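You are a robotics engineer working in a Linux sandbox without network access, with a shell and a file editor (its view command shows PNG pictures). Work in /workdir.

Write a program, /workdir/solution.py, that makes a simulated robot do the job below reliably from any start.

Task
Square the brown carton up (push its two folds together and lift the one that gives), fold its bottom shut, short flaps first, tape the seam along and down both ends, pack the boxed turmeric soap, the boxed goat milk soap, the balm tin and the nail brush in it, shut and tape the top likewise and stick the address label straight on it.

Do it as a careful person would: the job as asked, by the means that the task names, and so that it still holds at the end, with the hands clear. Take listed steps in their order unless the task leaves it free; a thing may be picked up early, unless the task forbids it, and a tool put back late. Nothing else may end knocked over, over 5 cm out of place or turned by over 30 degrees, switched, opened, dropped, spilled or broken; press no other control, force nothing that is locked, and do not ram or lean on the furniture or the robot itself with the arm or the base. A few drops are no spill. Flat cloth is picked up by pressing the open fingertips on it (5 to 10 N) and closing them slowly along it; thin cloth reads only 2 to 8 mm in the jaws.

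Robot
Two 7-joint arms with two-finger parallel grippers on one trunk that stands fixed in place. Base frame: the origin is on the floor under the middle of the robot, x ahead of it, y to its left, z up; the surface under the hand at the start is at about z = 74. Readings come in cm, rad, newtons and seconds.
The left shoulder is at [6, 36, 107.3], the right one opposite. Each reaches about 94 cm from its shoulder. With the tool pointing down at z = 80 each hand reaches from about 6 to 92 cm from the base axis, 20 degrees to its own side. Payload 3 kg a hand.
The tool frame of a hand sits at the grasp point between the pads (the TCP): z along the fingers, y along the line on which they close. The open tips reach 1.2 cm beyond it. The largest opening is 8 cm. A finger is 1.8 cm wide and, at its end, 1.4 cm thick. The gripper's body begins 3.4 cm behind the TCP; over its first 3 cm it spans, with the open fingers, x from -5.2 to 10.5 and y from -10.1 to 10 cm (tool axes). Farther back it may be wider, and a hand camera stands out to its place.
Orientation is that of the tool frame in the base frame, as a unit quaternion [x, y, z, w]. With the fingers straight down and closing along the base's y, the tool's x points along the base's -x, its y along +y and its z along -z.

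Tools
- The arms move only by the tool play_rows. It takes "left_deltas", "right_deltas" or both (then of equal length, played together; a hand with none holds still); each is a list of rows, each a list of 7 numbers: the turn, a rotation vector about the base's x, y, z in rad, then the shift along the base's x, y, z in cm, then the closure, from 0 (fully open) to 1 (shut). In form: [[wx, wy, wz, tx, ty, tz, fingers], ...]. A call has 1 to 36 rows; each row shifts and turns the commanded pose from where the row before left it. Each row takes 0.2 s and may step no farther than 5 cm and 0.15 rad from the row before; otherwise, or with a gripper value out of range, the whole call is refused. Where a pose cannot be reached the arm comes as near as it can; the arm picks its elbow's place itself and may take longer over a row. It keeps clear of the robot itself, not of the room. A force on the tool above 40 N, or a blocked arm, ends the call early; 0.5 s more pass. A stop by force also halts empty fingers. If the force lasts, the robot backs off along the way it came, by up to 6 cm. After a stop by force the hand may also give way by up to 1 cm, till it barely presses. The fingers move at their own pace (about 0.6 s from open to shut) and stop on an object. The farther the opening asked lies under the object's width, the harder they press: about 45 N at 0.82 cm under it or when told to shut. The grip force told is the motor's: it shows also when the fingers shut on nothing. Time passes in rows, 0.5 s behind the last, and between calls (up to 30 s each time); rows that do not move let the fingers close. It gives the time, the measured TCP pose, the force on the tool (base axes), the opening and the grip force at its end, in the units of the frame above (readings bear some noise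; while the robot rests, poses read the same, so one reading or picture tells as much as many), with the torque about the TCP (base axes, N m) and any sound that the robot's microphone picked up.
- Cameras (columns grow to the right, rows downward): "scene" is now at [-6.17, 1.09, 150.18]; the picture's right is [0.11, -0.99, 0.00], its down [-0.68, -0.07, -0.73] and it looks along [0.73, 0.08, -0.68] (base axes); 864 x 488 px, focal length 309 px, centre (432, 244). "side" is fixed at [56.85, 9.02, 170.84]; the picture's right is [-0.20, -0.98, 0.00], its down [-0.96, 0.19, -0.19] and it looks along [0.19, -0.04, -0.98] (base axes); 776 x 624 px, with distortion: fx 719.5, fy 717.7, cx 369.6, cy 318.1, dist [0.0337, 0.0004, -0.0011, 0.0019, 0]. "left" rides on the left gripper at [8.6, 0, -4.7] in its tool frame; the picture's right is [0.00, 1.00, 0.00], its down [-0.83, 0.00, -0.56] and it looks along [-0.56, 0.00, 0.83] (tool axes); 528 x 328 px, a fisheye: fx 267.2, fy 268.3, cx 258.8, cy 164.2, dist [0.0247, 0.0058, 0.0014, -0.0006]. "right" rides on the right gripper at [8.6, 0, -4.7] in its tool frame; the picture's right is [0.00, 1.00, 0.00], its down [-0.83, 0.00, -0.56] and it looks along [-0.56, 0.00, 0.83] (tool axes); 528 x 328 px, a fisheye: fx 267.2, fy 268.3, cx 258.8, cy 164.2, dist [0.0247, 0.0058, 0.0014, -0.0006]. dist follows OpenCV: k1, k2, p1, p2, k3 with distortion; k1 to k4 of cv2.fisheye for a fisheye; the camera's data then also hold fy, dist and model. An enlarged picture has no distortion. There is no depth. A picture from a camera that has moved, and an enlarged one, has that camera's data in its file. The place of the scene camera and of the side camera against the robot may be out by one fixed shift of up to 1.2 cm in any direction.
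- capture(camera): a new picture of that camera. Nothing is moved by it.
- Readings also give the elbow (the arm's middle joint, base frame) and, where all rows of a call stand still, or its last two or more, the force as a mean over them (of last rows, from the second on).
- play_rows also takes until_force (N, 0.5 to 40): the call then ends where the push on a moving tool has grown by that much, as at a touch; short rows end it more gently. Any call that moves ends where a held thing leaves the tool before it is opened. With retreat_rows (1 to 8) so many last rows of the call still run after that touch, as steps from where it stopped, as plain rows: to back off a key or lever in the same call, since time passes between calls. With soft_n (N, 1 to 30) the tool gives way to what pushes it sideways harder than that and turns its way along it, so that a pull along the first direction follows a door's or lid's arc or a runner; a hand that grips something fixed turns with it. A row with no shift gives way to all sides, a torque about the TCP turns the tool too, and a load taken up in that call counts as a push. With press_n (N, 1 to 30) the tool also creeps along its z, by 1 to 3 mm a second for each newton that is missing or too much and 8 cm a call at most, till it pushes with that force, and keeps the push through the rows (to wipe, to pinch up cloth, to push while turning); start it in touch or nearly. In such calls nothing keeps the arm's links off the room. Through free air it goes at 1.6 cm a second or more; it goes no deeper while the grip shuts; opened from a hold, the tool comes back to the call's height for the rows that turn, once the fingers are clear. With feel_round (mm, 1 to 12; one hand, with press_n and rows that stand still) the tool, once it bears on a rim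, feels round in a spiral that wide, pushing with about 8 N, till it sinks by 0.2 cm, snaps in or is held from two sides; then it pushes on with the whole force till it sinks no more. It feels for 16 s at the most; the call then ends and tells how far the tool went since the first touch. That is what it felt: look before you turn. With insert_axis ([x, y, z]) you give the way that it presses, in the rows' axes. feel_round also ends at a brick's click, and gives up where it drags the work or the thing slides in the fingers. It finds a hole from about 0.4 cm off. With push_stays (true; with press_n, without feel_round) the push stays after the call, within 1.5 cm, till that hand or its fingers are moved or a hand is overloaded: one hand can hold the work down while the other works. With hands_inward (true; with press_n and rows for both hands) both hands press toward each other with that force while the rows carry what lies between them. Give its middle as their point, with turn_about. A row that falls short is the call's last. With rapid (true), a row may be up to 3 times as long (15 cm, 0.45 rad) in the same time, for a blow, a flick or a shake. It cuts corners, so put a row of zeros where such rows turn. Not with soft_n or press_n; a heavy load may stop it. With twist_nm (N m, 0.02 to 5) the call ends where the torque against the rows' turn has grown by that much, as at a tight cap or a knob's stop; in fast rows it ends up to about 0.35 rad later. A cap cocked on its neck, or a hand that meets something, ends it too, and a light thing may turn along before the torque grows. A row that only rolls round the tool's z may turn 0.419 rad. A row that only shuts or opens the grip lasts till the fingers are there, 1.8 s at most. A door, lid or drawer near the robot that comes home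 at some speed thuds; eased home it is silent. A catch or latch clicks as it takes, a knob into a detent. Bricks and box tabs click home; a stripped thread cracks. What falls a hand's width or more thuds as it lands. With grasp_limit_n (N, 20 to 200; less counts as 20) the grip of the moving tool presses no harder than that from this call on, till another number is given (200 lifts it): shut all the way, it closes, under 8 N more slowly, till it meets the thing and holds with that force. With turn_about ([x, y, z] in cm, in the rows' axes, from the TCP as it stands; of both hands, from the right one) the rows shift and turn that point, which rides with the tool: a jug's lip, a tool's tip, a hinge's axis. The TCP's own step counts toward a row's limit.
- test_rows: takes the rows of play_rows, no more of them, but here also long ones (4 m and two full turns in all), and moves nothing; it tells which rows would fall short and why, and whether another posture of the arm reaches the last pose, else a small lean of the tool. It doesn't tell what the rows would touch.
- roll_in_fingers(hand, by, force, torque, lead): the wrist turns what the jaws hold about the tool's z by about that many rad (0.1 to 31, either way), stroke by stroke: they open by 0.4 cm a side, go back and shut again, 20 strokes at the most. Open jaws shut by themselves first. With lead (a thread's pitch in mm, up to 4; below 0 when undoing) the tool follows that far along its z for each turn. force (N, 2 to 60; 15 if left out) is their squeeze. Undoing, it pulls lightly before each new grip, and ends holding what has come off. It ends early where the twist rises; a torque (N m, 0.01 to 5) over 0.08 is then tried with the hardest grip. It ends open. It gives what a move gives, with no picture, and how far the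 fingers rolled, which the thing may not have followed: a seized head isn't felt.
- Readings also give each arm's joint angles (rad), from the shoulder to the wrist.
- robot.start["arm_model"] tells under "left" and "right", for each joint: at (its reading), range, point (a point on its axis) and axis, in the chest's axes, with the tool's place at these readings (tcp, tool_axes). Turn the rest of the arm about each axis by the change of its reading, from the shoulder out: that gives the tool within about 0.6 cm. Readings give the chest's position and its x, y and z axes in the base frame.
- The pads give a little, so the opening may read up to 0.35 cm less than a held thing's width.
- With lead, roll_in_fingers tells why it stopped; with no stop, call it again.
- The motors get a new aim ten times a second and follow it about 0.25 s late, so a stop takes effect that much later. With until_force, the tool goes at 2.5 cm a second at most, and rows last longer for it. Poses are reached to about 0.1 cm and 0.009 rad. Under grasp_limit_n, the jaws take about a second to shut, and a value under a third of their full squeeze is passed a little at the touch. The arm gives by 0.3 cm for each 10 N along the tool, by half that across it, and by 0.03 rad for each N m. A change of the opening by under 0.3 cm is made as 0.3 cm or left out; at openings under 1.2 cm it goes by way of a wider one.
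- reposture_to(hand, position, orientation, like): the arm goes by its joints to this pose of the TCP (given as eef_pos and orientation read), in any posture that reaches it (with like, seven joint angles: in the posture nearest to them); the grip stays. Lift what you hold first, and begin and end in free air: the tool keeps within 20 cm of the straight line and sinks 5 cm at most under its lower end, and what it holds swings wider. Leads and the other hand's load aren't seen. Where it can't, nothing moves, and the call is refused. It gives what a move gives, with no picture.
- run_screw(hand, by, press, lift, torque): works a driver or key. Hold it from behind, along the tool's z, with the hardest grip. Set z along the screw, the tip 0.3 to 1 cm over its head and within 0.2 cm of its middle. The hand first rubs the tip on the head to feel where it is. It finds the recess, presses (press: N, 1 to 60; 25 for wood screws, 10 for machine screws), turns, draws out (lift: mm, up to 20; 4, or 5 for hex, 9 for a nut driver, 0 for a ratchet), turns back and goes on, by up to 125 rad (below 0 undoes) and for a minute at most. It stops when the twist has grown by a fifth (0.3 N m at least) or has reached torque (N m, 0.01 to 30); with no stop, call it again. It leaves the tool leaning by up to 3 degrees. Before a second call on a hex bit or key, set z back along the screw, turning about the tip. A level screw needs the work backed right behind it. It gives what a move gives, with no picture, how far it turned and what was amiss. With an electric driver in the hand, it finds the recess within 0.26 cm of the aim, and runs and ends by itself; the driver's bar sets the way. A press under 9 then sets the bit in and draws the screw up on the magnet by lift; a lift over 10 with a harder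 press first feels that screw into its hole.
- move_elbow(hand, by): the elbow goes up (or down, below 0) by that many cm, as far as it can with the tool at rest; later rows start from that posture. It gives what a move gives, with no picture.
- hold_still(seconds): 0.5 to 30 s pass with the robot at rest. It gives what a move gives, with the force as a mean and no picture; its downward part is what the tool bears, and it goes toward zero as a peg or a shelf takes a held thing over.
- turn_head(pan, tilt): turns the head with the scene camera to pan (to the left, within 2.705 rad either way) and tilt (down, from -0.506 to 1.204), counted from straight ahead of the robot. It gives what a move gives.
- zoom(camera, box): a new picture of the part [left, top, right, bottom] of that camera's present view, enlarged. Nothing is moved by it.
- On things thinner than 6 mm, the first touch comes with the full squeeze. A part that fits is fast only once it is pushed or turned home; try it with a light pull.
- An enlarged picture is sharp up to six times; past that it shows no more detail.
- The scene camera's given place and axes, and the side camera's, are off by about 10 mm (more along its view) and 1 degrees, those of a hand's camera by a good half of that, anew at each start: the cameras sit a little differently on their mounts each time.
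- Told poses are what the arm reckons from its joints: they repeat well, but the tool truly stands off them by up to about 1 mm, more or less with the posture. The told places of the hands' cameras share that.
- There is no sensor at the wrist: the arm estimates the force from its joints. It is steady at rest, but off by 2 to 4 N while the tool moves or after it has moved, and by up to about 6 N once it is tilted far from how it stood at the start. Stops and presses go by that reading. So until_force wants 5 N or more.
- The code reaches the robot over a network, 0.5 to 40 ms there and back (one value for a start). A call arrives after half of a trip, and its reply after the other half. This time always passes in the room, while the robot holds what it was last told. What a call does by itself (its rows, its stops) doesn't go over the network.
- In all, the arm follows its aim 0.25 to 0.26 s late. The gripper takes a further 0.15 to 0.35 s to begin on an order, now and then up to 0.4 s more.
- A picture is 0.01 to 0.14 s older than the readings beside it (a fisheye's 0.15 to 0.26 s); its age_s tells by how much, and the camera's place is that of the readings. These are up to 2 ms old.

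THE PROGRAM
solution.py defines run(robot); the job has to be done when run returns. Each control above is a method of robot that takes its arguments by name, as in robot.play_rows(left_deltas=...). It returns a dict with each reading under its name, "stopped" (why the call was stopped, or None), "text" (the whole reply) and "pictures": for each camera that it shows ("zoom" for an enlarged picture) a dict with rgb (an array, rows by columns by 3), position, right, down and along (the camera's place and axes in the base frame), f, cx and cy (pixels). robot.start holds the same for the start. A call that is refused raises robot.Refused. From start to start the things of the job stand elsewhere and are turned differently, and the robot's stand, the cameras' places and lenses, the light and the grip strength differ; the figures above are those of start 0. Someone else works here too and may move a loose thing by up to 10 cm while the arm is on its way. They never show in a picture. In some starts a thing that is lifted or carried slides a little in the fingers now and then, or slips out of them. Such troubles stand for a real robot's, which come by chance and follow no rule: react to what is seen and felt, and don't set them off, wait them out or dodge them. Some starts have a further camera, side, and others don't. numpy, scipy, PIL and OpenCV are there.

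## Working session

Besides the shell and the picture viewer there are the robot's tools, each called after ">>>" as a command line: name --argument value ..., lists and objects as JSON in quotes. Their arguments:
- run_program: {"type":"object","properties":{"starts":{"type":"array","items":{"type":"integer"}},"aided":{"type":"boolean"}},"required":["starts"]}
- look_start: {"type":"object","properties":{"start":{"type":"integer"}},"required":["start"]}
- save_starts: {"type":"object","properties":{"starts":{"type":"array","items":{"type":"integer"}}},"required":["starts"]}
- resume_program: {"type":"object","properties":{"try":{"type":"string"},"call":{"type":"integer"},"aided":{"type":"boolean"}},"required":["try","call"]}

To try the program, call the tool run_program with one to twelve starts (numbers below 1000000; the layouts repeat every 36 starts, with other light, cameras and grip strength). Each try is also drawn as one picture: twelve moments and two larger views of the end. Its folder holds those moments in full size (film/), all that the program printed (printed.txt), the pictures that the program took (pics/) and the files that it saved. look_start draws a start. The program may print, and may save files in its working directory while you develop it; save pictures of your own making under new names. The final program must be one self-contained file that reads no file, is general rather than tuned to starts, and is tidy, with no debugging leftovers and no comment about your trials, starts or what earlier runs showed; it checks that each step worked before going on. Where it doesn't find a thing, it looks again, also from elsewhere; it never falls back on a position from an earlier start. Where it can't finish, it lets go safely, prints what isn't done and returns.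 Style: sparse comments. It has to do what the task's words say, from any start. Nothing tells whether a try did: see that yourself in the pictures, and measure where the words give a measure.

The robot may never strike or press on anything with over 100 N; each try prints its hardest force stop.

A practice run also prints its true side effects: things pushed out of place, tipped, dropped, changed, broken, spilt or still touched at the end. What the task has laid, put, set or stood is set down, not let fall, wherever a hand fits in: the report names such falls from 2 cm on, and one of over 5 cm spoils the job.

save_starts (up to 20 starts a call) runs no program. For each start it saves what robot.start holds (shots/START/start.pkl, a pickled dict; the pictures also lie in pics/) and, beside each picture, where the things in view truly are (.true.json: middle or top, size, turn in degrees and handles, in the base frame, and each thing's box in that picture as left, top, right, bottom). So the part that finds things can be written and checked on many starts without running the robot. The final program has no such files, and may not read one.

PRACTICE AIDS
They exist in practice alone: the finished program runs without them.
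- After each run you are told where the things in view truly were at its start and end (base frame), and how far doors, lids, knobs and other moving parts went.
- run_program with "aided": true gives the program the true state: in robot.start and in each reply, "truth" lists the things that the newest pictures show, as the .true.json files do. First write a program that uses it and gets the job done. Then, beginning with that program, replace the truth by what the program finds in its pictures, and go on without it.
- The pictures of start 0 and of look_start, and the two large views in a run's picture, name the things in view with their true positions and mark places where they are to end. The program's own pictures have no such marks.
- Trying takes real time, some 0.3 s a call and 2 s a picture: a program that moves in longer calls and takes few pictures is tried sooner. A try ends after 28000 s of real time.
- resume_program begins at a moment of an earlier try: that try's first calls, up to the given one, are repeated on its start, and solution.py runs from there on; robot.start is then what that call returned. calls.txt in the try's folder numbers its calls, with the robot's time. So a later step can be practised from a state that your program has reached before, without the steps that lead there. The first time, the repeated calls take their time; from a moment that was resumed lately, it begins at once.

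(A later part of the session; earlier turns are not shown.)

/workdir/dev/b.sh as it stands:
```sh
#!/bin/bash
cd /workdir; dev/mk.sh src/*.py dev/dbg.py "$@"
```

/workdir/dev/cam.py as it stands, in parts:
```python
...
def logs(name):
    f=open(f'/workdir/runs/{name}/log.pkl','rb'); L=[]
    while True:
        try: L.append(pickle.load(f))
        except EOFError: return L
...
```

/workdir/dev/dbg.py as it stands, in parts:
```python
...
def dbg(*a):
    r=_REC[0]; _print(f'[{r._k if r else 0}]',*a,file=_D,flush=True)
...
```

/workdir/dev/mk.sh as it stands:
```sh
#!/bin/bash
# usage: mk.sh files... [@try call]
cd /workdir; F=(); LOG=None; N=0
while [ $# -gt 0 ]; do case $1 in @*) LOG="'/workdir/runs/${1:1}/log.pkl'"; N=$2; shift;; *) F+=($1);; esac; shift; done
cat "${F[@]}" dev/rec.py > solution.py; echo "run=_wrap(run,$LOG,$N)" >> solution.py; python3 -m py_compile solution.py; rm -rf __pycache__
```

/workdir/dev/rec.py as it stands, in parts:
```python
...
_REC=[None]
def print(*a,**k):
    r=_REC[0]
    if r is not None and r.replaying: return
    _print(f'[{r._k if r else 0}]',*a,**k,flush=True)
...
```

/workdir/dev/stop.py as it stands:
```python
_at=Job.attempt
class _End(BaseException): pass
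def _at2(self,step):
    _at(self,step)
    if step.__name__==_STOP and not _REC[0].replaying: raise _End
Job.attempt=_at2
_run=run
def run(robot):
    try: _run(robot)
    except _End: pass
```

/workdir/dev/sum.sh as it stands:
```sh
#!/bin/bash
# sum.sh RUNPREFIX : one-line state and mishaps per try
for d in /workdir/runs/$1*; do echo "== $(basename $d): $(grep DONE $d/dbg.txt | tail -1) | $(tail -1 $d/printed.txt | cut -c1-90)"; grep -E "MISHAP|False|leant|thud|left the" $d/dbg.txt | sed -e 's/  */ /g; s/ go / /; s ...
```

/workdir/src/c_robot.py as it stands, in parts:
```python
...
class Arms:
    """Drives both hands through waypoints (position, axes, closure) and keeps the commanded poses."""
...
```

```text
truly, at the start (base frame, cm): brown carton middle [72.6, 1.2, 74.2], turned -105.0 degrees; boxed turmeric soap middle [65.0, 22.0, 75.8], turned -81.0 degrees; brown carton inside top [68.6, 2.3, 81.8], turned -105.0 degrees; boxed goat milk soap middle [63.6, 33.9, 75.8], turned -76.0 degrees; balm tin middle [75.0, 22.6, 75.8], turned -83.0 degrees; nail brush middle [74.0, 34.6, 75.9], turned -89.0 degrees; address label middle [88.1, 23.6, 81.5], turned -73.0 degrees; brown carton back bottom flap middle [60.4, -11.0, 75.1], turned to 0.0 degrees (shut 90.0, open 0.0); brown carton right bottom flap middle [59.8, -14.5, 74.4], turned to -0.0 degrees (shut 90.0, open 0.0); goods mat middle [69.4, 28.5, 74.2], turned -83.0 degrees; brown carton front bottom flap middle [64.3, 3.5, 74.2], turned to 0.0 degrees (shut 90.0, open 0.0); brown carton left bottom flap middle [65.6, 6.8, 74.8], turned to 0.0 degrees (shut 90.0, open 0.0); brown carton back wall middle [68.7, -13.2, 75.1], turned to 178.0 degrees (shut 90.0, open 0.0); brown carton left wall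 middle [73.5, 4.6, 74.8], turned to 2.0 degrees (shut 90.0, open 0.0); brown carton back top flap middle [77.0, -15.5, 75.1], turned to 0.0 degrees (shut 90.0, open 0.0); brown carton front top flap middle [81.0, -1.0, 74.2], turned to 0.0 degrees (shut 90.0, open 0.0)
truly, at the end (base frame, cm): brown carton middle [74.5, 1.7, 79.0], turned -17.0 degrees; boxed turmeric soap middle [71.8, -8.4, 75.7], turned 73.0 degrees; brown carton inside top [72.3, -5.6, 74.8], turned -17.0 degrees; boxed goat milk soap middle [71.4, -9.0, 78.3], turned -107.0 degrees; balm tin middle [73.8, -2.1, 75.7], turned -47.0 degrees; nail brush middle [72.0, -7.4, 81.0], turned 72.0 degrees; address label middle [88.1, 23.6, 81.5], turned -73.0 degrees; brown carton back top flap middle [69.8, -13.7, 87.5], turned to -11.9 degrees (shut 90.0, open 0.0); brown carton front top flap middle [74.8, 2.5, 87.5], turned to -11.9 degrees (shut 90.0, open 0.0); brown carton left top flap middle [63.7, -3.0, 86.5], turned to 34.9 degrees (shut 90.0, open 0.0); brown carton right top flap middle [80.9, -8.3, 86.6], turned to 34.6 degrees (shut 90.0, open 0.0); brown carton back wall middle [70.0, -13.0, 79.0], turned to 90.2 degrees (shut 90.0, open 0.0); brown carton left wall middle [61.6, -2.3, 79.0], turned to 89.8 degrees (shut 90.0, open 0.0); brown carton back bottom flap middle [71.1, -9.3, 74.2], turned to 90.2 degrees (shut 90.0, open 0.0); brown carton right wall middle [83.0, -8.9, 79.0], turned to 89.8 degrees (shut 90.0, open 0.0); brown carton front bottom flap middle [73.4, -1.9, 74.2], turned to 90.2 degrees (shut 90.0, open 0.0)
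truly, parts that move: brown carton back bottom flap turns from 90 (shut) to 0 (open) degrees: 0 at the start, -1.9 to 90.4 on the way, 90.2 at the end; brown carton right bottom flap turns from 90 (shut) to 0 (open) degrees: -0 at the start, -0 to 155.1 on the way, 90 at the end; brown carton front bottom flap turns from 90 (shut) to 0 (open) degrees: 0 at the start, 0 to 90.5 on the way, 90.2 at the end; brown carton left bottom flap turns from 90 (shut) to 0 (open) degrees: 0 at the start, 0 to 159 on the way, 90.4 at the end; brown carton back wall turns from 90 (shut) to 0 (open) degrees: 178 at the start, 45.2 to 178 on the way, 90.2 at the end; brown carton left wall turns from 90 (shut) to 0 (open) degrees: 2 at the start, 2 to 134.8 on the way, 89.8 at the end; brown carton back top flap turns from 90 (shut) to 0 (open) degrees: 0 at the start, -95.7 to 3.1 on the way, -11.9 at the end; brown carton front top flap turns from 90 (shut) to 0 (open) degrees: 0 at the start, -95.4 to 3.1 on the way, -11.9 at the end
[473] Stopped: a hand met something in its way. Not done: fold the top's long flaps; tape the top; stick the label on; check the label.

start 56: the program ran to its end; ended at 943 s after 572 calls; force stops 0; side effects: none; picture: runs/073_start56/film.png
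truly, at the start (base frame, cm): brown carton middle [73.0, 0.6, 74.2], turned -89.0 degrees; boxed turmeric soap middle [62.5, 25.1, 75.8], turned -96.0 degrees; brown carton inside top [68.8, 0.5, 81.8], turned -89.0 degrees; boxed goat milk soap middle [64.2, 37.0, 75.8], turned -91.0 degrees; balm tin middle [72.3, 23.2, 75.8], turned -98.0 degrees; nail brush middle [74.4, 35.0, 75.9], turned -104.0 degrees; address label middle [89.0, 25.1, 81.5], turned -108.0 degrees; brown carton back bottom flap middle [64.6, -14.5, 75.1], turned to 0.0 degrees (shut 90.0, open 0.0); brown carton front bottom flap middle [64.3, 0.5, 74.2], turned to 0.0 degrees (shut 90.0, open 0.0); brown carton left bottom flap middle [64.7, 4.0, 74.8], turned to 0.0 degrees (shut 90.0, open 0.0); goods mat middle [68.5, 30.3, 74.2], turned -98.0 degrees; brown carton right bottom flap middle [65.0, -18.0, 74.4], turned to -0.0 degrees (shut 90.0, open 0.0); brown carton back wall middle [73.2, -14.4, 75.1], turned to 178.0 degrees (shut 90.0, open 0.0); brown carton left wall middle [72.9, 4.1, 74.8], turned to 2.0 degrees (shut 90.0, open 0.0); brown carton back top flap middle [81.8, -14.3, 75.1], turned to 0.0 degrees (shut 90.0, open 0.0); brown carton front top flap middle [81.6, 0.7, 74.2], turned to 0.0 degrees (shut 90.0, open 0.0)
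truly, at the end (base frame, cm): brown carton middle [64.1, 4.0, 79.0], turned -18.0 degrees; boxed turmeric soap middle [60.8, -5.9, 75.7], turned -107.0 degrees; brown carton inside top [61.7, -3.3, 74.8], turned -18.0 degrees; boxed goat milk soap middle [60.6, -6.6, 78.2], turned -108.0 degrees; balm tin middle [62.9, 0.5, 75.7], turned -26.0 degrees; nail brush middle [61.3, -4.9, 81.0], turned 73.0 degrees; address label middle [62.4, 0.5, 84.0], turned -107.0 degrees; brown carton back top flap middle [60.6, -7.0, 83.8], turned to 90.4 degrees (shut 90.0, open 0.0); brown carton front top flap middle [62.9, 0.4, 83.8], turned to 90.5 degrees (shut 90.0, open 0.0); brown carton right top flap middle [68.8, -5.6, 83.3], turned to 92.4 degrees (shut 90.0, open 0.0); brown carton left top flap middle [54.7, -1.0, 83.2], turned to 93.1 degrees (shut 90.0, open 0.0); brown carton back wall middle [59.4, -10.6, 79.0], turned to 90.5 degrees (shut 90.0, open 0.0); brown carton left wall middle [51.1, 0.1, 79.0], turned to 89.5 degrees (shut 90.0, open 0.0); brown carton right wall middle [72.4, -6.7, 79.0], turned to 89.5 degrees (shut 90.0, open 0.0); brown carton back bottom flap middle [60.6, -7.0, 74.2], turned to 90.0 degrees (shut 90.0, open 0.0); brown carton front bottom flap middle [62.9, 0.4, 74.2], turned to 90.0 degrees (shut 90.0, open 0.0)
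truly, parts that move: brown carton back bottom flap turns from 90 (shut) to 0 (open) degrees: 0 at the start, -1.9 to 90.5 on the way, 90 at the end; brown carton front bottom flap turns from 90 (shut) to 0 (open) degrees: 0 at the start, 0 to 90.5 on the way, 90 at the end; brown carton left bottom flap turns from 90 (shut) to 0 (open) degrees: 0 at the start, 0 to 158.1 on the way, 89.9 at the end; brown carton right bottom flap turns from 90 (shut) to 0 (open) degrees: -0 at the start, -0.3 to 157.5 on the way, 89.7 at the end; brown carton back wall turns from 90 (shut) to 0 (open) degrees: 178 at the start, 45.3 to 178 on the way, 90.5 at the end; brown carton left wall turns from 90 (shut) to 0 (open) degrees: 2 at the start, 2 to 134.7 on the way, 89.5 at the end; brown carton back top flap turns from 90 (shut) to 0 (open) degrees: 0 at the start, -95.9 to 90.5 on the way, 90.4 at the end; brown carton front top flap turns from 90 (shut) to 0 (open) degrees: 0 at the start, -97.3 to 90.5 on the way, 90.5 at the end
[572] The carton is packed, taped and labelled.

start 58: the program ran to its end; ended at 1115 s after 683 calls; force stops 0; side effects: none; picture: runs/073_start58/film.png
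truly, at the start (base frame, cm): brown carton middle [73.6, 1.5, 74.2], turned -93.0 degrees; boxed turmeric soap middle [60.4, 24.2, 75.8], turned -89.0 degrees; brown carton inside top [69.4, 1.8, 81.9], turned -93.0 degrees; boxed goat milk soap middle [60.9, 36.2, 75.8], turned -85.0 degrees; balm tin middle [70.4, 23.3, 75.8], turned -92.0 degrees; nail brush middle [71.3, 35.3, 75.9], turned -98.0 degrees; address label middle [84.9, 22.7, 81.5], turned -108.0 degrees; brown carton back bottom flap middle [64.1, -13.0, 75.1], turned to 0.0 degrees (shut 90.0, open 0.0); brown carton back wall middle [72.8, -13.5, 75.1], turned to 178.0 degrees (shut 90.0, open 0.0); brown carton right bottom flap middle [64.3, -16.5, 74.4], turned to 0.1 degrees (shut 90.0, open 0.0); goods mat middle [65.9, 30.0, 74.2], turned -92.0 degrees; brown carton back top flap middle [81.4, -13.9, 75.1], turned to 0.0 degrees (shut 90.0, open 0.0); red tape gun middle [74.8, -35.7, 77.4], turned 0.0 degrees; brown carton front bottom flap middle [65.0, 2.0, 74.2], turned to 0.0 degrees (shut 90.0, open 0.0); tape mat middle [75.5, -35.3, 74.2], turned -100.0 degrees; brown carton left bottom flap middle [65.6, 5.5, 74.8], turned to 0.0 degrees (shut 90.0, open 0.0)
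truly, at the end (base frame, cm): brown carton middle [64.7, 3.5, 79.0], turned -19.0 degrees; boxed turmeric soap middle [61.0, -6.7, 75.7], turned 72.0 degrees; brown carton inside top [62.2, -3.8, 74.8], turned -19.0 degrees; boxed goat milk soap middle [60.8, -7.0, 78.2], turned -109.0 degrees; balm tin middle [63.4, 0.2, 75.6], turned -21.0 degrees; nail brush middle [61.3, -5.7, 81.0], turned 71.0 degrees; address label middle [63.1, -0.2, 84.0], turned -109.0 degrees; brown carton back top flap middle [61.0, -7.5, 83.8], turned to 90.3 degrees (shut 90.0, open 0.0); brown carton front top flap middle [63.4, -0.2, 83.8], turned to 90.5 degrees (shut 90.0, open 0.0); brown carton right top flap middle [69.2, -6.3, 83.3], turned to 92.0 degrees (shut 90.0, open 0.0); brown carton left top flap middle [55.3, -1.4, 83.2], turned to 93.4 degrees (shut 90.0, open 0.0); brown carton back wall middle [59.8, -11.1, 79.0], turned to 90.6 degrees (shut 90.0, open 0.0); brown carton left wall middle [51.6, -0.2, 79.0], turned to 89.4 degrees (shut 90.0, open 0.0); brown carton right wall middle [72.8, -7.5, 79.0], turned to 89.4 degrees (shut 90.0, open 0.0); brown carton back bottom flap middle [61.0, -7.5, 74.2], turned to 90.0 degrees (shut 90.0, open 0.0); brown carton front bottom flap middle [63.4, -0.2, 74.2], turned to 90.0 degrees (shut 90.0, open 0.0)
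truly, parts that move: brown carton back bottom flap turns from 90 (shut) to 0 (open) degrees: 0 at the start, -1.9 to 90.5 on the way, 90 at the end; brown carton back wall turns from 90 (shut) to 0 (open) degrees: 178 at the start, 45.1 to 178 on the way, 90.6 at the end; brown carton right bottom flap turns from 90 (shut) to 0 (open) degrees: 0.1 at the start, -0.4 to 155.4 on the way, 90 at the end; brown carton back top flap turns from 90 (shut) to 0 (open) degrees: 0 at the start, -100.3 to 90.4 on the way, 90.3 at the end; brown carton front bottom flap turns from 90 (shut) to 0 (open) degrees: 0 at the start, 0 to 90.5 on the way, 90 at the end; brown carton left bottom flap turns from 90 (shut) to 0 (open) degrees: 0 at the start, 0 to 157.8 on the way, 89.8 at the end; brown carton left wall turns from 90 (shut) to 0 (open) degrees: 2 at the start, 2 to 134.9 on the way, 89.4 at the end; brown carton right wall turns from 90 (shut) to 0 (open) degrees: 2 at the start, 2 to 89.5 on the way, 89.4 at the end
[683] The carton is packed, taped and labelled.

start 59: the program ran to its end; ended at 969 s after 586 calls; force stops 0; side effects: none; picture: runs/073_start59/film.png
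truly, at the start (base frame, cm): brown carton middle [72.4, -0.1, 74.2], turned -83.0 degrees; boxed turmeric soap middle [64.5, 23.4, 75.8], turned -85.0 degrees; brown carton inside top [68.2, -0.6, 81.8], turned -83.0 degrees; boxed goat milk soap middle [64.1, 35.4, 75.8], turned -81.0 degrees; balm tin middle [74.5, 23.2, 75.8], turned -88.0 degrees; nail brush middle [74.5, 35.2, 75.9], turned -94.0 degrees; address label middle [86.4, 25.0, 81.5], turned -90.0 degrees; brown carton front bottom flap middle [63.8, -1.1, 74.2], turned to 0.0 degrees (shut 90.0, open 0.0); brown carton left bottom flap middle [63.8, 2.4, 74.8], turned to 0.0 degrees (shut 90.0, open 0.0); brown carton back bottom flap middle [65.6, -16.0, 75.1], turned to 0.0 degrees (shut 90.0, open 0.0); brown carton left wall middle [72.0, 3.4, 74.8], turned to 2.0 degrees (shut 90.0, open 0.0); brown carton back wall middle [74.2, -15.0, 75.1], turned to 178.0 degrees (shut 90.0, open 0.0); goods mat middle [69.5, 29.5, 74.2], turned -88.0 degrees; brown carton left top flap middle [80.2, 4.3, 74.8], turned to 0.0 degrees (shut 90.0, open 0.0); brown carton front top flap middle [81.0, 0.9, 74.2], turned to 0.0 degrees (shut 90.0, open 0.0); brown carton back top flap middle [82.7, -14.0, 75.1], turned to 0.0 degrees (shut 90.0, open 0.0)
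truly, at the end (base frame, cm): brown carton middle [72.0, 1.4, 79.0], turned -18.0 degrees; boxed turmeric soap middle [68.9, -8.8, 75.7], turned 72.0 degrees; brown carton inside top [69.7, -5.9, 74.8], turned -18.0 degrees; boxed goat milk soap middle [68.7, -9.2, 78.3], turned -108.0 degrees; balm tin middle [70.8, -2.1, 75.7], turned -15.0 degrees; nail brush middle [69.0, -7.9, 81.0], turned -107.0 degrees; address label middle [70.3, -2.4, 84.0], turned -107.0 degrees; brown carton back top flap middle [68.6, -9.6, 83.8], turned to 90.3 degrees (shut 90.0, open 0.0); brown carton front top flap middle [70.9, -2.2, 83.8], turned to 90.4 degrees (shut 90.0, open 0.0); brown carton right top flap middle [76.8, -8.2, 83.3], turned to 91.8 degrees (shut 90.0, open 0.0); brown carton left top flap middle [62.7, -3.7, 83.2], turned to 92.7 degrees (shut 90.0, open 0.0); brown carton back wall middle [67.5, -13.3, 79.0], turned to 90.6 degrees (shut 90.0, open 0.0); brown carton left wall middle [59.1, -2.5, 79.0], turned to 89.4 degrees (shut 90.0, open 0.0); brown carton right wall middle [80.4, -9.4, 79.0], turned to 89.4 degrees (shut 90.0, open 0.0); brown carton back bottom flap middle [68.6, -9.6, 74.2], turned to 90.1 degrees (shut 90.0, open 0.0); brown carton front bottom flap middle [70.9, -2.2, 74.2], turned to 90.1 degrees (shut 90.0, open 0.0)
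truly, parts that move: brown carton front bottom flap turns from 90 (shut) to 0 (open) degrees: 0 at the start, -0.7 to 90.5 on the way, 90.1 at the end; brown carton left bottom flap turns from 90 (shut) to 0 (open) degrees: 0 at the start, 0 to 158.4 on the way, 90.2 at the end; brown carton back bottom flap turns from 90 (shut) to 0 (open) degrees: 0 at the start, -1.9 to 90.5 on the way, 90.1 at the end; brown carton left wall turns from 90 (shut) to 0 (open) degrees: 2 at the start, 2 to 134.7 on the way, 89.4 at the end; brown carton back wall turns from 90 (shut) to 0 (open) degrees: 178 at the start, 45.3 to 178 on the way, 90.6 at the end; brown carton left top flap turns from 90 (shut) to 0 (open) degrees: 0 at the start, 0 to 157.8 on the way, 92.7 at the end; brown carton front top flap turns from 90 (shut) to 0 (open) degrees: 0 at the start, -96.6 to 90.5 on the way, 90.4 at the end; brown carton back top flap turns from 90 (shut) to 0 (open) degrees: 0 at the start, -96 to 90.4 on the way, 90.3 at the end
[586] The carton is packed, taped and labelled.

start 60: the program ran to its end; ended at 786 s after 513 calls; force stops 0; side effects: order turmeric on the floor; order brush on the floor; order milk was dropped, not set down; order brush was dropped, not set down; picture: runs/073_start60/film.png
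truly, at the start (base frame, cm): brown carton middle [73.0, 1.9, 74.2], turned -89.0 degrees; boxed turmeric soap middle [61.4, 23.8, 75.8], turned -91.0 degrees; brown carton inside top [68.7, 1.8, 81.8], turned -89.0 degrees; boxed goat milk soap middle [62.1, 35.8, 75.8], turned -86.0 degrees; balm tin middle [71.4, 22.7, 75.8], turned -93.0 degrees; nail brush middle [72.5, 34.7, 75.9], turned -99.0 degrees; address label middle [84.0, 21.2, 81.5], turned -90.0 degrees; brown carton back bottom flap middle [64.7, -13.2, 75.1], turned to 0.0 degrees (shut 90.0, open 0.0); brown carton front bottom flap middle [64.3, 1.7, 74.2], turned to 0.0 degrees (shut 90.0, open 0.0); brown carton right bottom flap middle [65.1, -16.7, 74.4], turned to 0.1 degrees (shut 90.0, open 0.0); brown carton left bottom flap middle [64.6, 5.3, 74.8], turned to 0.0 degrees (shut 90.0, open 0.0); goods mat middle [67.0, 29.5, 74.2], turned -93.0 degrees; brown carton back wall middle [73.3, -13.0, 75.1], turned to 178.0 degrees (shut 90.0, open 0.0); brown carton left wall middle [72.9, 5.5, 74.8], turned to 2.0 degrees (shut 90.0, open 0.0); brown carton back top flap middle [81.9, -12.8, 75.1], turned to 0.0 degrees (shut 90.0, open 0.0); brown carton front top flap middle [81.6, 2.1, 74.2], turned to 0.0 degrees (shut 90.0, open 0.0)
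truly, at the end (base frame, cm): boxed turmeric soap middle [43.8, -2.3, 2.8], turned -150.0 degrees; brown carton inside top [39.4, 0.0, 16.2], turned 159.0 degrees; boxed goat milk soap middle [42.1, -3.9, 18.3], turned -44.0 degrees; balm tin middle [54.3, 5.6, 75.3], turned -63.0 degrees; nail brush middle [30.4, 21.1, 1.8], turned 78.0 degrees; address label middle [84.0, 21.2, 81.5], turned -90.0 degrees; goods mat middle [67.0, 29.5, 74.2], turned -93.0 degrees; label feeder middle [86.6, 21.2, 77.7], turned -90.0 degrees
truly, parts that move: brown carton back bottom flap turns from 90 (shut) to 0 (open) degrees: 0 at the start, -1.9 to 90.4 on the way, 90.3 at the end; brown carton front bottom flap turns from 90 (shut) to 0 (open) degrees: 0 at the start, 0 to 90.4 on the way, 90.3 at the end; brown carton right bottom flap turns from 90 (shut) to 0 (open) degrees: 0.1 at the start, -0.4 to 156.6 on the way, 90 at the end; brown carton left bottom flap turns from 90 (shut) to 0 (open) degrees: 0 at the start, 0 to 155.1 on the way, 90 at the end; brown carton back wall turns from 90 (shut) to 0 (open) degrees: 178 at the start, 45.1 to 178 on the way, 92.4 at the end; brown carton left wall turns from 90 (shut) to 0 (open) degrees: 2 at the start, 2 to 134.9 on the way, 87.6 at the end; brown carton back top flap turns from 90 (shut) to 0 (open) degrees: 0 at the start, -100.1 to 1.9 on the way, -57.2 at the end; brown carton front top flap turns from 90 (shut) to 0 (open) degrees: 0 at the start, -99.6 to 2.1 on the way, -56.8 at the end
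[513] Stopped: the carton cannot be seen. Not done: pack the goods; fold the top's short flaps; fold the top's long flaps; tape the top; stick the label on; check the label.

start 61: the program ran to its end; ended at 1029 s after 637 calls; force stops 0; side effects: none; picture: runs/073_start61/film.png
truly, at the start (base frame, cm): brown carton middle [71.3, 1.6, 74.2], turned -82.0 degrees; boxed turmeric soap middle [64.7, 22.5, 75.8], turned -77.0 degrees; brown carton inside top [67.1, 1.0, 81.9], turned -82.0 degrees; boxed goat milk soap middle [62.6, 34.3, 75.8], turned -73.0 degrees; balm tin middle [74.7, 23.7, 75.8], turned -80.0 degrees; nail brush middle [73.0, 35.6, 75.9], turned -86.0 degrees; address label middle [86.5, 24.1, 81.5], turned -95.0 degrees; brown carton front bottom flap middle [62.7, 0.3, 74.2], turned to 0.0 degrees (shut 90.0, open 0.0); brown carton left bottom flap middle [62.6, 3.8, 74.8], turned to 0.0 degrees (shut 90.0, open 0.0); brown carton back bottom flap middle [64.9, -14.5, 75.1], turned to 0.0 degrees (shut 90.0, open 0.0); brown carton right bottom flap middle [65.8, -17.9, 74.4], turned to 0.2 degrees (shut 90.0, open 0.0); goods mat middle [68.8, 29.3, 74.2], turned -80.0 degrees; brown carton left wall middle [70.8, 5.0, 74.8], turned to 2.0 degrees (shut 90.0, open 0.0); brown carton back wall middle [73.5, -13.3, 75.1], turned to 178.0 degrees (shut 90.0, open 0.0); brown carton left top flap middle [78.9, 6.2, 74.8], turned to 0.0 degrees (shut 90.0, open 0.0); brown carton front top flap middle [79.8, 2.8, 74.2], turned to 0.0 degrees (shut 90.0, open 0.0)
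truly, at the end (base frame, cm): brown carton middle [67.9, 1.7, 79.0], turned -16.0 degrees; boxed turmeric soap middle [64.9, -8.4, 75.6], turned 74.0 degrees; brown carton inside top [65.8, -5.7, 74.8], turned -16.0 degrees; boxed goat milk soap middle [64.7, -9.0, 78.2], turned -106.0 degrees; balm tin middle [66.8, -1.7, 75.6], turned -6.0 degrees; nail brush middle [65.0, -7.8, 81.0], turned 74.0 degrees; address label middle [66.5, -2.3, 84.0], turned -106.0 degrees; brown carton back top flap middle [64.8, -9.5, 83.8], turned to 90.4 degrees (shut 90.0, open 0.0); brown carton front top flap middle [66.9, -2.0, 83.8], turned to 90.5 degrees (shut 90.0, open 0.0); brown carton left top flap middle [58.8, -3.7, 83.1], turned to 94.4 degrees (shut 90.0, open 0.0); brown carton right top flap middle [72.9, -7.8, 83.2], turned to 93.3 degrees (shut 90.0, open 0.0); brown carton back wall middle [63.8, -13.1, 79.0], turned to 90.5 degrees (shut 90.0, open 0.0); brown carton left wall middle [55.1, -2.6, 79.0], turned to 89.5 degrees (shut 90.0, open 0.0); brown carton right wall middle [76.6, -8.8, 79.0], turned to 89.5 degrees (shut 90.0, open 0.0); brown carton back bottom flap middle [64.8, -9.5, 74.2], turned to 90.0 degrees (shut 90.0, open 0.0); brown carton front bottom flap middle [66.9, -2.0, 74.2], turned to 90.0 degrees (shut 90.0, open 0.0)
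truly, parts that move: brown carton front bottom flap turns from 90 (shut) to 0 (open) degrees: 0 at the start, 0 to 90.5 on the way, 90 at the end; brown carton left bottom flap turns from 90 (shut) to 0 (open) degrees: 0 at the start, 0 to 156.9 on the way, 89.7 at the end; brown carton back bottom flap turns from 90 (shut) to 0 (open) degrees: 0 at the start, -1.9 to 90.4 on the way, 90 at the end; brown carton right bottom flap turns from 90 (shut) to 0 (open) degrees: 0.2 at the start, -0.4 to 155.6 on the way, 89.7 at the end; brown carton left wall turns from 90 (shut) to 0 (open) degrees: 2 at the start, 2 to 135 on the way, 89.5 at the end; brown carton back wall turns from 90 (shut) to 0 (open) degrees: 178 at the start, 45 to 178 on the way, 90.5 at the end; brown carton left top flap turns from 90 (shut) to 0 (open) degrees: 0 at the start, -18.8 to 160.7 on the way, 94.4 at the end; brown carton front top flap turns from 90 (shut) to 0 (open) degrees: 0 at the start, -97.6 to 90.6 on the way, 90.5 at the end
[637] The carton is packed, taped and labelled.
```

```bash
cd /workdir; dev/sum.sh 073 200 5; for s in 76 81 51 52 53 54 55 56 58 59 60 61; do echo -n "$s: "; grep -E "SEE (find_box|stow)" runs/073_start$s/dbg.txt | sed -e 's/  */ /g; s/\[ /[/g' | awk '{printf "%s%s ", $1, substr($5,2,4)}'; echo; done
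```

```text
== 073_start51: [268] DONE spread_flaps 432.7 | [420] Stopped: the carton cannot be seen. Not done: pack the goods; fold the top's short f
[252] TAPED 0.0 False
[297] stow:1196 t478.8 l [52.72 -1.94 97.89] F[ 2 0 -1] w7.8 e28 >> heard: thud, thud
[320] stow:1194 t514.2 l [52.32 -3.02 79.28] F[1 0 0] w7.8 e24 >> heard: thud
[368] stow:1194 t589.6 l [52.84 -1.7 82.25] F[1 2 0] w5.82 e24 >> heard: thud
[384] MISHAP the carton cannot be seen ['pack:1215', 'find_box:687', 'search:665'] None
== 073_start52: [490] DONE fold_short_flaps 780.8 | [537] Stopped: a hand met something in its way. Not done: fold the top's long flaps; tape 
[219] TAPED 11.3 False
[219] MISHAP the tape does not reach down both ends ['tape:1139'] None
[332] TAPED 0.0 False
[374] stow:1188 t601.1 l [71.25 -7.4 77.01] F[ 0 2 -1] w5.6 e22 >> the left wrist leant on something, up to 10 N
[375] stow:1193 t602.3 l [71.04 -8.55 77.11] F[ 0 2 -1] w5.6 e21 >> the left wrist leant on something, up to 15 N
== 073_start53: [541] DONE check_label 878.4 | [541] The carton is packed, taped and labelled.
[251] TAPED 0.0 False
== 073_start54: [530] DONE check_label 881.6 | [530] The carton is packed, taped and labelled.
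[242] TAPED 0.0 False
== 073_start55: [428] DONE fold_short_flaps 691.9 | [473] Stopped: a hand met something in its way. Not done: fold the top's long flaps; tape 
[246] TAPED 0.0 False
[292] stow:1188 t478.1 l [71.67 -8.26 76.96] F[-1 1 0] w5.62 e22 >> the left wrist leant on something, up to 9 N
[293] stow:1193 t479.2 l [71.41 -9.32 77.04] F[-1 1 0] w5.62 e22 >> the left wrist leant on something, up to 13 N
[294] stow:1194 t481.2 l [71.39 -9.31 76.96] F[-2 1 1] w7.81 e22 >> the left wrist leant on something, up to 12 N
[295] stow:1196 t484.7 l [71.54 -8.14 97.95] F[-1 1 0] w7.81 e24 >> the left wrist leant on something, up to 10 N
== 073_start56: [572] DONE check_label 942.6 | [572] The carton is packed, taped and labelled.
[246] TAPED 0.0 False
== 073_start58: [683] DONE check_label 1115.2 | [683] The carton is packed, taped and labelled.
[218] TAPED 11.3 False
[218] MISHAP the tape does not reach down both ends ['tape:1139'] None
[355] TAPED 0.0 False
== 073_start59: [586] DONE check_label 969.1 | [586] The carton is packed, taped and labelled.
[243] TAPED 0.0 False
[288] stow:1188 t465.5 l [69.07 -7.51 77.01] F[-1 2 0] w5.61 e23 >> the left wrist leant on something, up to 9 N
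[289] stow:1193 t466.7 l [68.81 -8.58 77.06] F[0 1 1] w5.61 e22 >> the left wrist leant on something, up to 13 N
[290] stow:1194 t468.6 l [68.76 -8.61 77.07] F[0 1 2] w7.81 e22 >> the left wrist leant on something, up to 14 N
[291] stow:1196 t472.1 l [68.93 -7.39 98.04] F[0 2 1] w7.81 e25 >> the left wrist leant on something, up to 11 N
== 073_start60: [353] DONE spread_flaps 569.2 | [513] Stopped: the carton cannot be seen. Not done: pack the goods; fold the top's short f
[226] TAPED -11.3 False
[226] MISHAP the tape does not reach down both ends ['tape:1139'] None
[337] TAPED 0.0 False
[383] stow:1196 t614.6 l [52.46 -1.69 97.9 ] F[-1 1 0] w7.8 e29 >> heard: thud, thud
[407] stow:1194 t648.2 l [51.98 -2.84 79.23] F[-2 2 -1] w7.8 e24 >> heard: thud
== 073_start61: [637] DONE check_label 1029.0 | [637] The carton is packed, taped and labelled.
[225] TAPED 11.3 False
[225] MISHAP the tape does not reach down both ends ['tape:1139'] None
[339] TAPED 0.0 False
== 073_start76: [543] DONE check_label 888.8 | [543] The carton is packed, taped and labelled.
[254] TAPED 0.0 False
[300] stow:1188 t477.1 l [68.95 -6.83 77.15] F[-1 0 0] w5.59 e24 >> the left wrist leant on something, up to 23 N
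[301] stow:1193 t478.2 l [68.72 -7.83 77.24] F[-3 0 0] w5.59 e23 >> the left wrist leant on something, up to 25 N
[302] stow:1194 t480.1 l [68.71 -7.83 77.22] F[-3 1 2] w7.81 e23 >> the left wrist leant on something, up to 31 N hardest press of base, trunk or arm so far: 31 N
[303] stow:1196 t483.6 l [68.65 -6.75 97.83] F[0 1 0] w7.81 e26 >> the left wrist leant on something, up to 20 N hardest press of base, trunk or arm so far: 31 N
== 073_start81: [502] DONE tape 806.0 | [570] Stopped: the label cannot be seen. Not done: stick the label on; check the label.
[250] TAPED 0.0 False
[529] MISHAP a hand met something in its way ['stick_label:1266', 'go:355', 'play2:1341'] stopped in row 9 (left hand): the arm was blocked (arm near the other arm); the commanded pose is now the meas
[548] MISHAP the label cannot be seen ['stick_label:1255', 'take_label:1234', 'find_label:1221'] None
[566] MISHAP the label cannot be seen ['stick_label:1255', 'take_label:1234', 'find_label:1221'] None
76: [105]65.8 [114]67.2 [123]65.8 [134]65.8 [147]65.9 [160]65.9 [224]66.1 [254]69.4 [270]69.4 [298]69.3 [324]69.0 [353]69.0 [378]69.0 [388]69.0 [396]68.9 [404]69.2 [414]69.2 [427]69.2 [440]69.3 [499]69.4 [514]69.4 [543]69.4 
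81: [101]66.0 [110]67.2 [119]65.6 [130]65.7 [142]65.6 [155]65.6 [220]65.8 [250]62.2 [266]61.6 [293]61.7 [319]61.7 [349]61.5 [376]61.7 [387]61.6 [395]61.4 [403]61.5 [414]61.4 [427]61.4 [440]61.3 [502]61.3 [521]61.3 [538]61.4 [556]61.3 
51: [104]65.8 [113]67.0 [122]66.1 [133]66.1 [146]66.1 [159]66.0 [223]66.3 [252]53.5 [268]53.5 [292]53.6 [316]40.3 [341]39.4 [365]40.4 [376]53.2 [380]54.0 [384]39.5 [392]53.2 [396]53.1 [400]39.5 [408]53.3 [412]53.0 [416]39.5 
52: [101]66.1 [110]67.5 [119]66.4 [130]66.4 [142]66.3 [155]66.4 [219]66.5 [227]66.5 [240]66.5 [303]66.6 [332]71.7 [348]71.6 [372]71.7 [398]71.4 [427]71.4 [454]71.4 [464]71.3 [472]71.2 [480]71.6 [490]71.6 [508]71.6 [525]71.7 
53: [104]65.9 [113]66.8 [122]65.4 [133]65.5 [146]65.5 [159]65.5 [222]65.6 [251]64.2 [267]64.1 [291]64.1 [316]63.9 [346]63.7 [370]63.7 [381]63.7 [389]63.6 [397]63.9 [408]63.9 [421]63.8 [434]63.8 [497]64.0 [513]64. [541]64.0 
54: [100]65.5 [109]66.6 [118]65.6 [129]65.6 [141]65.6 [154]65.6 [217]65.7 [242]66.2 [257]65.8 [281]65.7 [306]65.7 [335]65.6 [359]65.6 [370]65.6 [378]65.6 [386]65.6 [397]65.5 [410]65.5 [423]65.5 [485]65.6 [502]65.7 [530]65.7 
55: [102]65.6 [111]66.6 [120]65.0 [131]64.9 [143]64.9 [156]64.9 [220]65.1 [246]72.2 [262]72.1 [290]72.1 [317]71.9 [367]71.8 [392]71.8 [402]71.8 [410]71.8 [418]72.1 [428]72.1 [445]72.1 [462]72.2 
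56: [104]65.5 [112]66.5 [121]65.5 [132]65.5 [144]65.4 [157]65.4 [219]65.5 [246]61.7 [262]61.7 [287]61.7 [313]61.5 [343]61.3 [372]61.4 [383]61.4 [391]61.4 [399]61.5 [410]61.5 [423]61.5 [436]61.5 [459]61.5 [522]61.6 [540]61.6 [572]61.7 
58: [102]66. [111]67.1 [120]66.3 [131]66.4 [144]66.4 [157]66.4 [218]66.5 [226]66.5 [239]66.4 [261]66.4 [325]66.7 [355]62.4 [371]62.3 [398]62.3 [424]62.4 [455]62.2 [484]62.3 [495]62.3 [504]62.3 [513]62.2 [524]62.2 [537]62.2 [550]62.1 [573]62.1 [636]62.2 [654]62.2 [683]62.1 
59: [101]65.8 [110]66.7 [119]65.4 [130]65.3 [143]65.3 [156]65.2 [216]65.3 [243]69.7 [259]69.6 [286]69.6 [329]69.4 [360]69.3 [383]69.4 [393]69.3 [401]69.3 [409]69.4 [419]69.5 [432]69.4 [445]69.4 [506]69.5 [523]69.5 [540]69.6 [558]69.6 [586]69.6 
60: [108]65.4 [117]66.2 [126]65. [137]64.8 [150]64.8 [163]64.7 [226]64.8 [234]64.9 [247]64.7 [310]65.0 [337]53.4 [353]53.4 [378]53.3 [403]39.2 [429]53. [458]53.2 [469]53.2 [473]52. [477]39.0 [485]53. [489]51.9 [493]38.5 [501]53.1 [505]51.9 [509]38.3 
61: [105]65.5 [114]66.8 [123]65.3 [134]65.2 [147]65.3 [160]65.3 [225]65.4 [233]65.4 [246]65.3 [312]65.4 [339]66.4 [354]66.0 [380]66.1 [406]65.9 [436]65.8 [464]65.8 [475]65.8 [483]65.6 [491]65.6 [502]65.6 [515]65.6 [528]65.6 [590]65.7 [609]65.6 [637]65.6 
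```

```bash
cd /workdir && cat > dev/tr.py <<'E'
import sys; sys.path.insert(0,'/workdir/dev')
import cam,numpy as np,re
np.set_printoptions(precision=1,suppress=True,linewidth=200)
name,a,b=sys.argv[1],int(sys.argv[2]),int(sys.argv[3]); key=sys.argv[4] if len(sys.argv)>4 else 'brown carton'
L=cam.logs(name); W={}
for l in open(f'/workdir/runs/{name}/dbg.txt'):
    m=re.match(r'\[(\d+)\]\s+go (\S+)',l)
    if m: W[int(m[1])]=m[2]
for i in range(a,b+1):
    n,kw,r=L[i]
    if n!='play_rows': continue
    t={t['name']:t for t in r.get('truth') or []}.get(key)
    print(i,W.get(i,''),*[f"{h[0]}{np.array(r[h+'_eef_pos'])} F{np.round(r[h+'_force']).astype(int)}" for h in ('left','right') if h+'_deltas' in kw],t and (t['centre'],t.get('yaw'),t.get('tilt'),t.get('foot_top_z')))
E
python3 dev/tr.py 073_start51 229 247; python3 dev/tr.py 073_start55 226 241;  python3 dev/tr.py 072_start42 226 241
```

```text
229 turn_over:977 l[71.  10.7 96.7] F[ 3  0 -2] r[ 61.8 -18.8  96.9] F[ 0 -2  1] ([68.7, 3.3, 86.4], 162.0, 90, [81.6, 91.2])
230 turn_over:977 l[71.3 11.5 95.5] F[ 1  0 -2] r[ 61.6 -19.5  95.6] F[ 0 -2  1] ([68.7, 3.3, 86.4], 162.0, 90, [81.6, 91.2])
233 turn_over:980 l[70.2  7.  86. ] F[ 2 -2 -3] r[ 63.2 -15.   86.2] F[ 0 -4  2] ([68.7, 3.3, 86.4], 162.0, 90, [81.6, 91.2])
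234 turn_over:980 l[69.8  5.9 83.7] F[ 5 -1  0] r[ 63.6 -13.9  83.8] F[-1 -3  2] ([68.7, 3.3, 86.4], 162.0, 90, [81.6, 91.2])
235 turn_over:981 l[69.5  4.8 83.6] F[ 6  7 -3] r[ 64.1 -12.8  83.8] F[ -3 -10   2] ([68.8, 3.4, 86.4], 163.0, 90, [81.6, 91.2])
236 turn_over:987 l[65.3  6.  86.5] F[3 7 0] r[ 59.9 -11.6  86.5] F[ -2 -12   0] ([67.6, 3.7, 86.7], 76.0, 90, [75.7, 97.7])
237 turn_over:991 l[65.7  7.1 85. ] F[ 4 -1 -2] r[ 59.4 -12.7  85.1] F[-1 -2  2] ([67.6, 3.7, 85.4], -108.0, 91, [74.4, 96.4])
238 turn_over:980 l[66.1  7.1 85. ] F[ 4 -1 -1] r[ 59.8 -12.9  85.2] F[ 0 -3  2] ([67.6, 3.7, 85.4], -108.0, 91, [74.4, 96.4])
239 turn_over:980 l[66.4  7.1 85.2] F[ 3  0 -4] r[ 59.9 -12.9  85.4] F[ 0 -2  1] ([67.6, 3.7, 85.4], -108.0, 91, [74.4, 96.4])
240 turn_over:980 l[66.6  7.1 85.3] F[ 1 -1  0] r[ 60.1 -13.1  85.4] F[-1 -3  0] ([67.6, 3.7, 85.4], -108.0, 91, [74.4, 96.4])
241 turn_over:981 l[66.2  5.9 85.2] F[ 4  8 -3] r[ 60.6 -11.9  85.4] F[ -2 -10   3] ([67.6, 3.7, 85.4], -108.0, 91, [74.4, 96.4])
242 turn_over:987 l[68.8  5.1 82.6] F[ 5  6 -3] r[ 63.1 -12.6  82.6] F[ -2 -10   1] ([55.5, 7.8, 80.6], -19.0, 90, [74.3, 86.8])
243 turn_over:991 l[69.1  6.3 81. ] F[ 2 -2 -2] r[ 62.6 -13.8  81.2] F[-1 -2  2] ([55.8, 7.7, 79.0], -19.0, 90, [74.2, 83.8])
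244 turn_over:992 l[71.5 13.7 98.9] F[ 3 -1 -1] r[ 60.4 -21.3  99. ] F[-1 -3  2] ([55.8, 7.7, 79.0], -19.0, 90, [74.2, 83.8])
245 turn_over:992 l[ 71.9  14.7 101.5] F[ 0  0 -2] r[ 60.1 -22.3 101.6] F[-1 -1  2] ([55.8, 7.7, 79.0], -19.0, 90, [74.2, 83.8])
246 find_box:687 l[ 71.3  12.4 101.7] F[ 1 -1 -2] r[ 60.9 -20.1 101.9] F[ 0 -2  2] ([55.8, 7.7, 79.0], -19.0, 90, [74.2, 83.8])
247 find_box:687 l[ 70.5   9.9 102.1] F[ 1  1 -2] r[ 61.6 -17.6 102.2] F[-2 -2  1] ([55.8, 7.7, 79.0], -19.0, 90, [74.2, 83.8])
226 turn_over:977 l[70.  12.2 95.4] F[-3  1  1] r[ 60.7 -19.4  95.5] F[-1  3  0] ([67.4, 3.8, 86.4], 163.0, 90, [81.6, 91.2])
228 turn_over:980 l[68.6  6.4 84. ] F[-2  3 12] r[ 62.6 -13.9  83.6] F[-1  3  0] ([67.4, 3.8, 86.4], 163.0, 90, [81.6, 91.2])
229 turn_over:981 l[68.3  5.2 83.8] F[1 6 9] r[ 63.1 -12.6  83.7] F[-1 -3  3] ([67.4, 3.7, 86.4], 163.0, 90, [81.6, 91.2])
230 turn_over:987 l[65.2  6.  86.3] F[0 7 0] r[ 60.1 -11.8  86.5] F[-4 -3  2] ([67.2, 3.8, 86.9], 74.0, 89, [75.9, 97.9])
231 turn_over:991 l[65.6  7.3 84.9] F[-3  2  1] r[ 59.8 -13.2  84.9] F[-2  5  0] ([67.2, 3.7, 85.4], -105.0, 91, [74.4, 96.4])
232 turn_over:980 l[65.9  7.3 85.1] F[-4  1  1] r[ 60.  -13.3  85. ] F[ 0  4 -1] ([67.2, 3.7, 85.4], -105.0, 91, [74.4, 96.4])
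233 turn_over:980 l[66.2  7.2 85.2] F[-2  2  1] r[ 60.4 -13.4  85.2] F[-1  3 -1] ([67.2, 3.7, 85.4], -105.0, 91, [74.4, 96.4])
234 turn_over:980 l[66.4  7.2 85.3] F[-1  2  1] r[ 60.5 -13.5  85.2] F[-2  3  1] ([67.2, 3.7, 85.4], -105.0, 91, [74.4, 96.4])
235 turn_over:981 l[66.1  5.9 85.2] F[-1  7  2] r[ 61.  -12.1  85.2] F[-2 -2  2] ([67.2, 3.8, 85.4], -105.0, 91, [74.4, 96.4])
236 turn_over:987 l[68.5  5.1 82.5] F[-2  7  2] r[ 63.4 -12.9  82.5] F[-3 -2  0] ([74.2, 1.5, 79.0], -17.0, 90, [74.2, 83.8])
237 turn_over:991 l[68.9  6.5 81. ] F[-4  2  0] r[ 63.  -14.3  81. ] F[-1  3  0] ([74.2, 1.5, 79.0], -17.0, 90, [74.2, 83.8])
238 turn_over:992 l[71.3 13.9 98.8] F[-2  1  1] r[ 60.9 -21.9  98.9] F[ 1  1 -1] ([74.2, 1.5, 79.0], -17.0, 90, [74.2, 83.8])
239 turn_over:992 l[ 71.7  14.9 101.3] F[-2  2  1] r[ 60.6 -22.8 101.4] F[-1  3  2] ([74.2, 1.5, 79.0], -17.0, 90, [74.2, 83.8])
240 find_box:687 l[ 71.   12.6 101.8] F[-1  0 -1] r[ 61.2 -20.6 101.7] F[0 2 1] ([74.2, 1.5, 79.0], -17.0, 90, [74.2, 83.8])
241 find_box:687 l[ 70.2  10.  102.1] F[-1  0  0] r[ 62. -18. 102.] F[1 1 1] ([74.2, 1.5, 79.0], -17.0, 90, [74.2, 83.8])
227 turn_over:978 l[69.5  6.7 86.1] F[-2  0 -1] r[ 62.9 -15.3  86.3] F[-1 -3 -1] ([68.2, 3.3, 86.4], 164.0, 90, [81.6, 91.2])
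228 turn_over:978 l[69.2  5.6 83.8] F[ 0  0 -1] r[ 63.3 -14.2  84. ] F[-1 -3 -2] ([68.2, 3.3, 86.4], 164.0, 90, [81.6, 91.2])
229 turn_over:979 l[68.9  4.5 83.7] F[2 8 0] r[ 63.7 -13.1  84. ] F[ -3 -11   0] ([68.2, 3.2, 86.4], 164.0, 90, [81.6, 91.2])
230 turn_over:985 l[65.1  5.9 86.5] F[ 1 10 -1] r[ 60.  -11.8  86.7] F[ -3 -10  -3] ([67.2, 3.7, 86.9], -99.0, 91, [75.9, 97.9])
231 turn_over:987 l[65.3  7.  85. ] F[-2  0 -1] r[ 59.5 -12.8  85.3] F[-1 -3 -2] ([67.2, 3.6, 85.4], -108.0, 91, [74.4, 96.4])
232 turn_over:978 l[65.8  6.9 85.1] F[-1  1 -2] r[ 59.9 -13.   85.3] F[-1 -3 -2] ([67.2, 3.6, 85.4], -108.0, 91, [74.4, 96.4])
233 turn_over:978 l[66.1  6.8 85.1] F[ 0  1 -1] r[ 60.2 -13.1  85.4] F[-2 -3 -3] ([67.2, 3.6, 85.4], -108.0, 91, [74.4, 96.4])
234 turn_over:978 l[66.3  6.8 85. ] F[ 0  1 -1] r[ 60.4 -13.1  85.4] F[-1 -3 -1] ([67.2, 3.6, 85.4], -108.0, 91, [74.4, 96.4])
235 turn_over:979 l[66.   5.7 85.1] F[ 1 10  1] r[ 61.  -12.   85.4] F[ -2 -11   0] ([67.2, 3.7, 85.4], -108.0, 90, [74.4, 96.4])
236 turn_over:985 l[68.   4.9 82.4] F[-2  9  0] r[ 63.1 -12.9  82.6] F[ -2 -12  -3] ([67.8, 3.3, 80.8], -17.0, 89, [76.0, 85.6])
237 turn_over:987 l[68.3  6.1 80.9] F[-1  2 -2] r[ 62.5 -13.9  81.1] F[-1 -3 -2] ([67.8, 3.4, 79.0], -18.0, 90, [74.2, 83.8])
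238 turn_over:988 l[70.5 12.6 96.3] F[0 2 0] r[ 61.  -20.6  96.5] F[-1 -2  0] ([67.8, 3.4, 79.0], -18.0, 90, [74.2, 83.8])
239 turn_over:988 l[ 71.1  14.5 101.6] F[-1  0 -1] r[ 60.5 -22.7 101.8] F[-1 -2 -1] ([67.8, 3.4, 79.0], -18.0, 90, [74.2, 83.8])
240 find_box:687 l[ 70.5  12.3 101.9] F[-1  1  1] r[ 61.1 -20.4 102.1] F[ 0 -2 -1] ([67.8, 3.4, 79.0], -18.0, 90, [74.2, 83.8])
241 find_box:687 l[ 69.8   9.7 102.2] F[-1  1  0] r[ 61.8 -17.8 102.6] F[-1 -2 -1] ([67.8, 3.4, 79.0], -18.0, 90, [74.2, 83.8])
```

```bash
cd /workdir && cat > dev/e.py <<'E'
_p=Arms.play
def _play(self,steps,options):
    if _REC[0].replaying or len(steps)<12: return _p(self,steps,options)
    for i in range(0,len(steps),3):
        ok=_p(self,steps[i:i+3],options)
        t={t['name']:t for t in self.reply.get('truth') or []}
        c=t.get('brown carton'); dbg('   T',c and (c['centre'],c['yaw'],c['tilt'],c['foot_top_z']),self.reply['left_ft_torque'],self.reply['right_ft_torque'],[(k[13:],v['now']) for k,v in t.items() if 'top flap' in k])
        if i in (0,6) and _REC[0]._k<256: self.robot.capture(camera='left')
    return ok
Arms.play=_play
_STOP='turn_over'
E
dev/b.sh dev/e.py dev/stop.py @073_start51 241
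```

```text
(no output)
```

>>> resume_program --try "073_start51" --call 241 --aided true

```text
start 51: the program ran to its end; ended at 453 s after 65 calls; force stops 0; side effects: none; picture: runs/074_start51/film.png
truly, at the start (base frame, cm): brown carton middle [70.9, 2.3, 74.2], turned -94.0 degrees; boxed turmeric soap middle [63.8, 21.7, 75.8], turned -88.0 degrees; brown carton inside top [66.7, 2.6, 81.8], turned -94.0 degrees; boxed goat milk soap middle [63.9, 33.7, 75.8], turned -83.0 degrees; balm tin middle [73.8, 21.1, 75.8], turned -90.0 degrees; nail brush middle [74.3, 33.1, 75.9], turned -96.0 degrees; address label middle [88.0, 26.1, 81.5], turned -118.0 degrees; brown carton back bottom flap middle [61.2, -12.0, 75.1], turned to 0.0 degrees (shut 90.0, open 0.0); brown carton front bottom flap middle [62.3, 3.0, 74.2], turned to 0.0 degrees (shut 90.0, open 0.0); brown carton right bottom flap middle [61.4, -15.5, 74.4], turned to -0.0 degrees (shut 90.0, open 0.0); brown carton left bottom flap middle [63.0, 6.4, 74.8], turned to 0.0 degrees (shut 90.0, open 0.0); brown carton back wall middle [69.8, -12.6, 75.1], turned to 178.0 degrees (shut 90.0, open 0.0); brown carton left wall middle [71.2, 5.8, 74.8], turned to 2.0 degrees (shut 90.0, open 0.0); goods mat middle [69.1, 27.7, 74.2], turned -90.0 degrees; brown carton back top flap middle [78.5, -13.2, 75.1], turned to 0.0 degrees (shut 90.0, open 0.0); brown carton front top flap middle [79.6, 1.7, 74.2], turned to 0.0 degrees (shut 90.0, open 0.0)
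truly, at the end (base frame, cm): boxed turmeric soap middle [63.8, 21.7, 75.8], turned -88.0 degrees; brown carton inside top [27.2, 18.4, 19.2], turned -176.0 degrees; boxed goat milk soap middle [63.9, 33.7, 75.8], turned -83.0 degrees; balm tin middle [73.8, 21.1, 75.8], turned -90.0 degrees; nail brush middle [74.3, 33.1, 75.9], turned -96.0 degrees; address label middle [88.0, 26.1, 81.5], turned -118.0 degrees; red tape gun middle [72.3, -38.5, 77.4], turned 10.0 degrees; label feeder middle [90.3, 24.9, 77.7], turned -118.0 degrees; goods mat middle [69.1, 27.7, 74.2], turned -90.0 degrees; tape mat middle [72.7, -38.1, 74.2], turned -90.0 degrees
truly, parts that move: brown carton back bottom flap turns from 90 (shut) to 0 (open) degrees: 0 at the start, -1.9 to 90.5 on the way, 90.4 at the end; brown carton front bottom flap turns from 90 (shut) to 0 (open) degrees: 0 at the start, 0 to 90.5 on the way, 90.4 at the end; brown carton right bottom flap turns from 90 (shut) to 0 (open) degrees: -0 at the start, -0 to 158.9 on the way, 92.1 at the end; brown carton left bottom flap turns from 90 (shut) to 0 (open) degrees: 0 at the start, 0 to 157.5 on the way, 92.2 at the end; brown carton back wall turns from 90 (shut) to 0 (open) degrees: 178 at the start, 45 to 178 on the way, 90.8 at the end; brown carton left wall turns from 90 (shut) to 0 (open) degrees: 2 at the start, 2 to 135 on the way, 89.2 at the end; brown carton back top flap turns from 90 (shut) to 0 (open) degrees: 0 at the start, -0.6 to 1.9 on the way, 0.4 at the end; brown carton front top flap turns from 90 (shut) to 0 (open) degrees: 0 at the start, 0 to 1.8 on the way, 1.4 at the end
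[306] Stopped: the carton cannot be seen. Not done: turn the carton over; spread the top flaps; pack the goods; fold the top's short flaps; fold the top's long flaps; tape the top; stick the label on; check the label.
```

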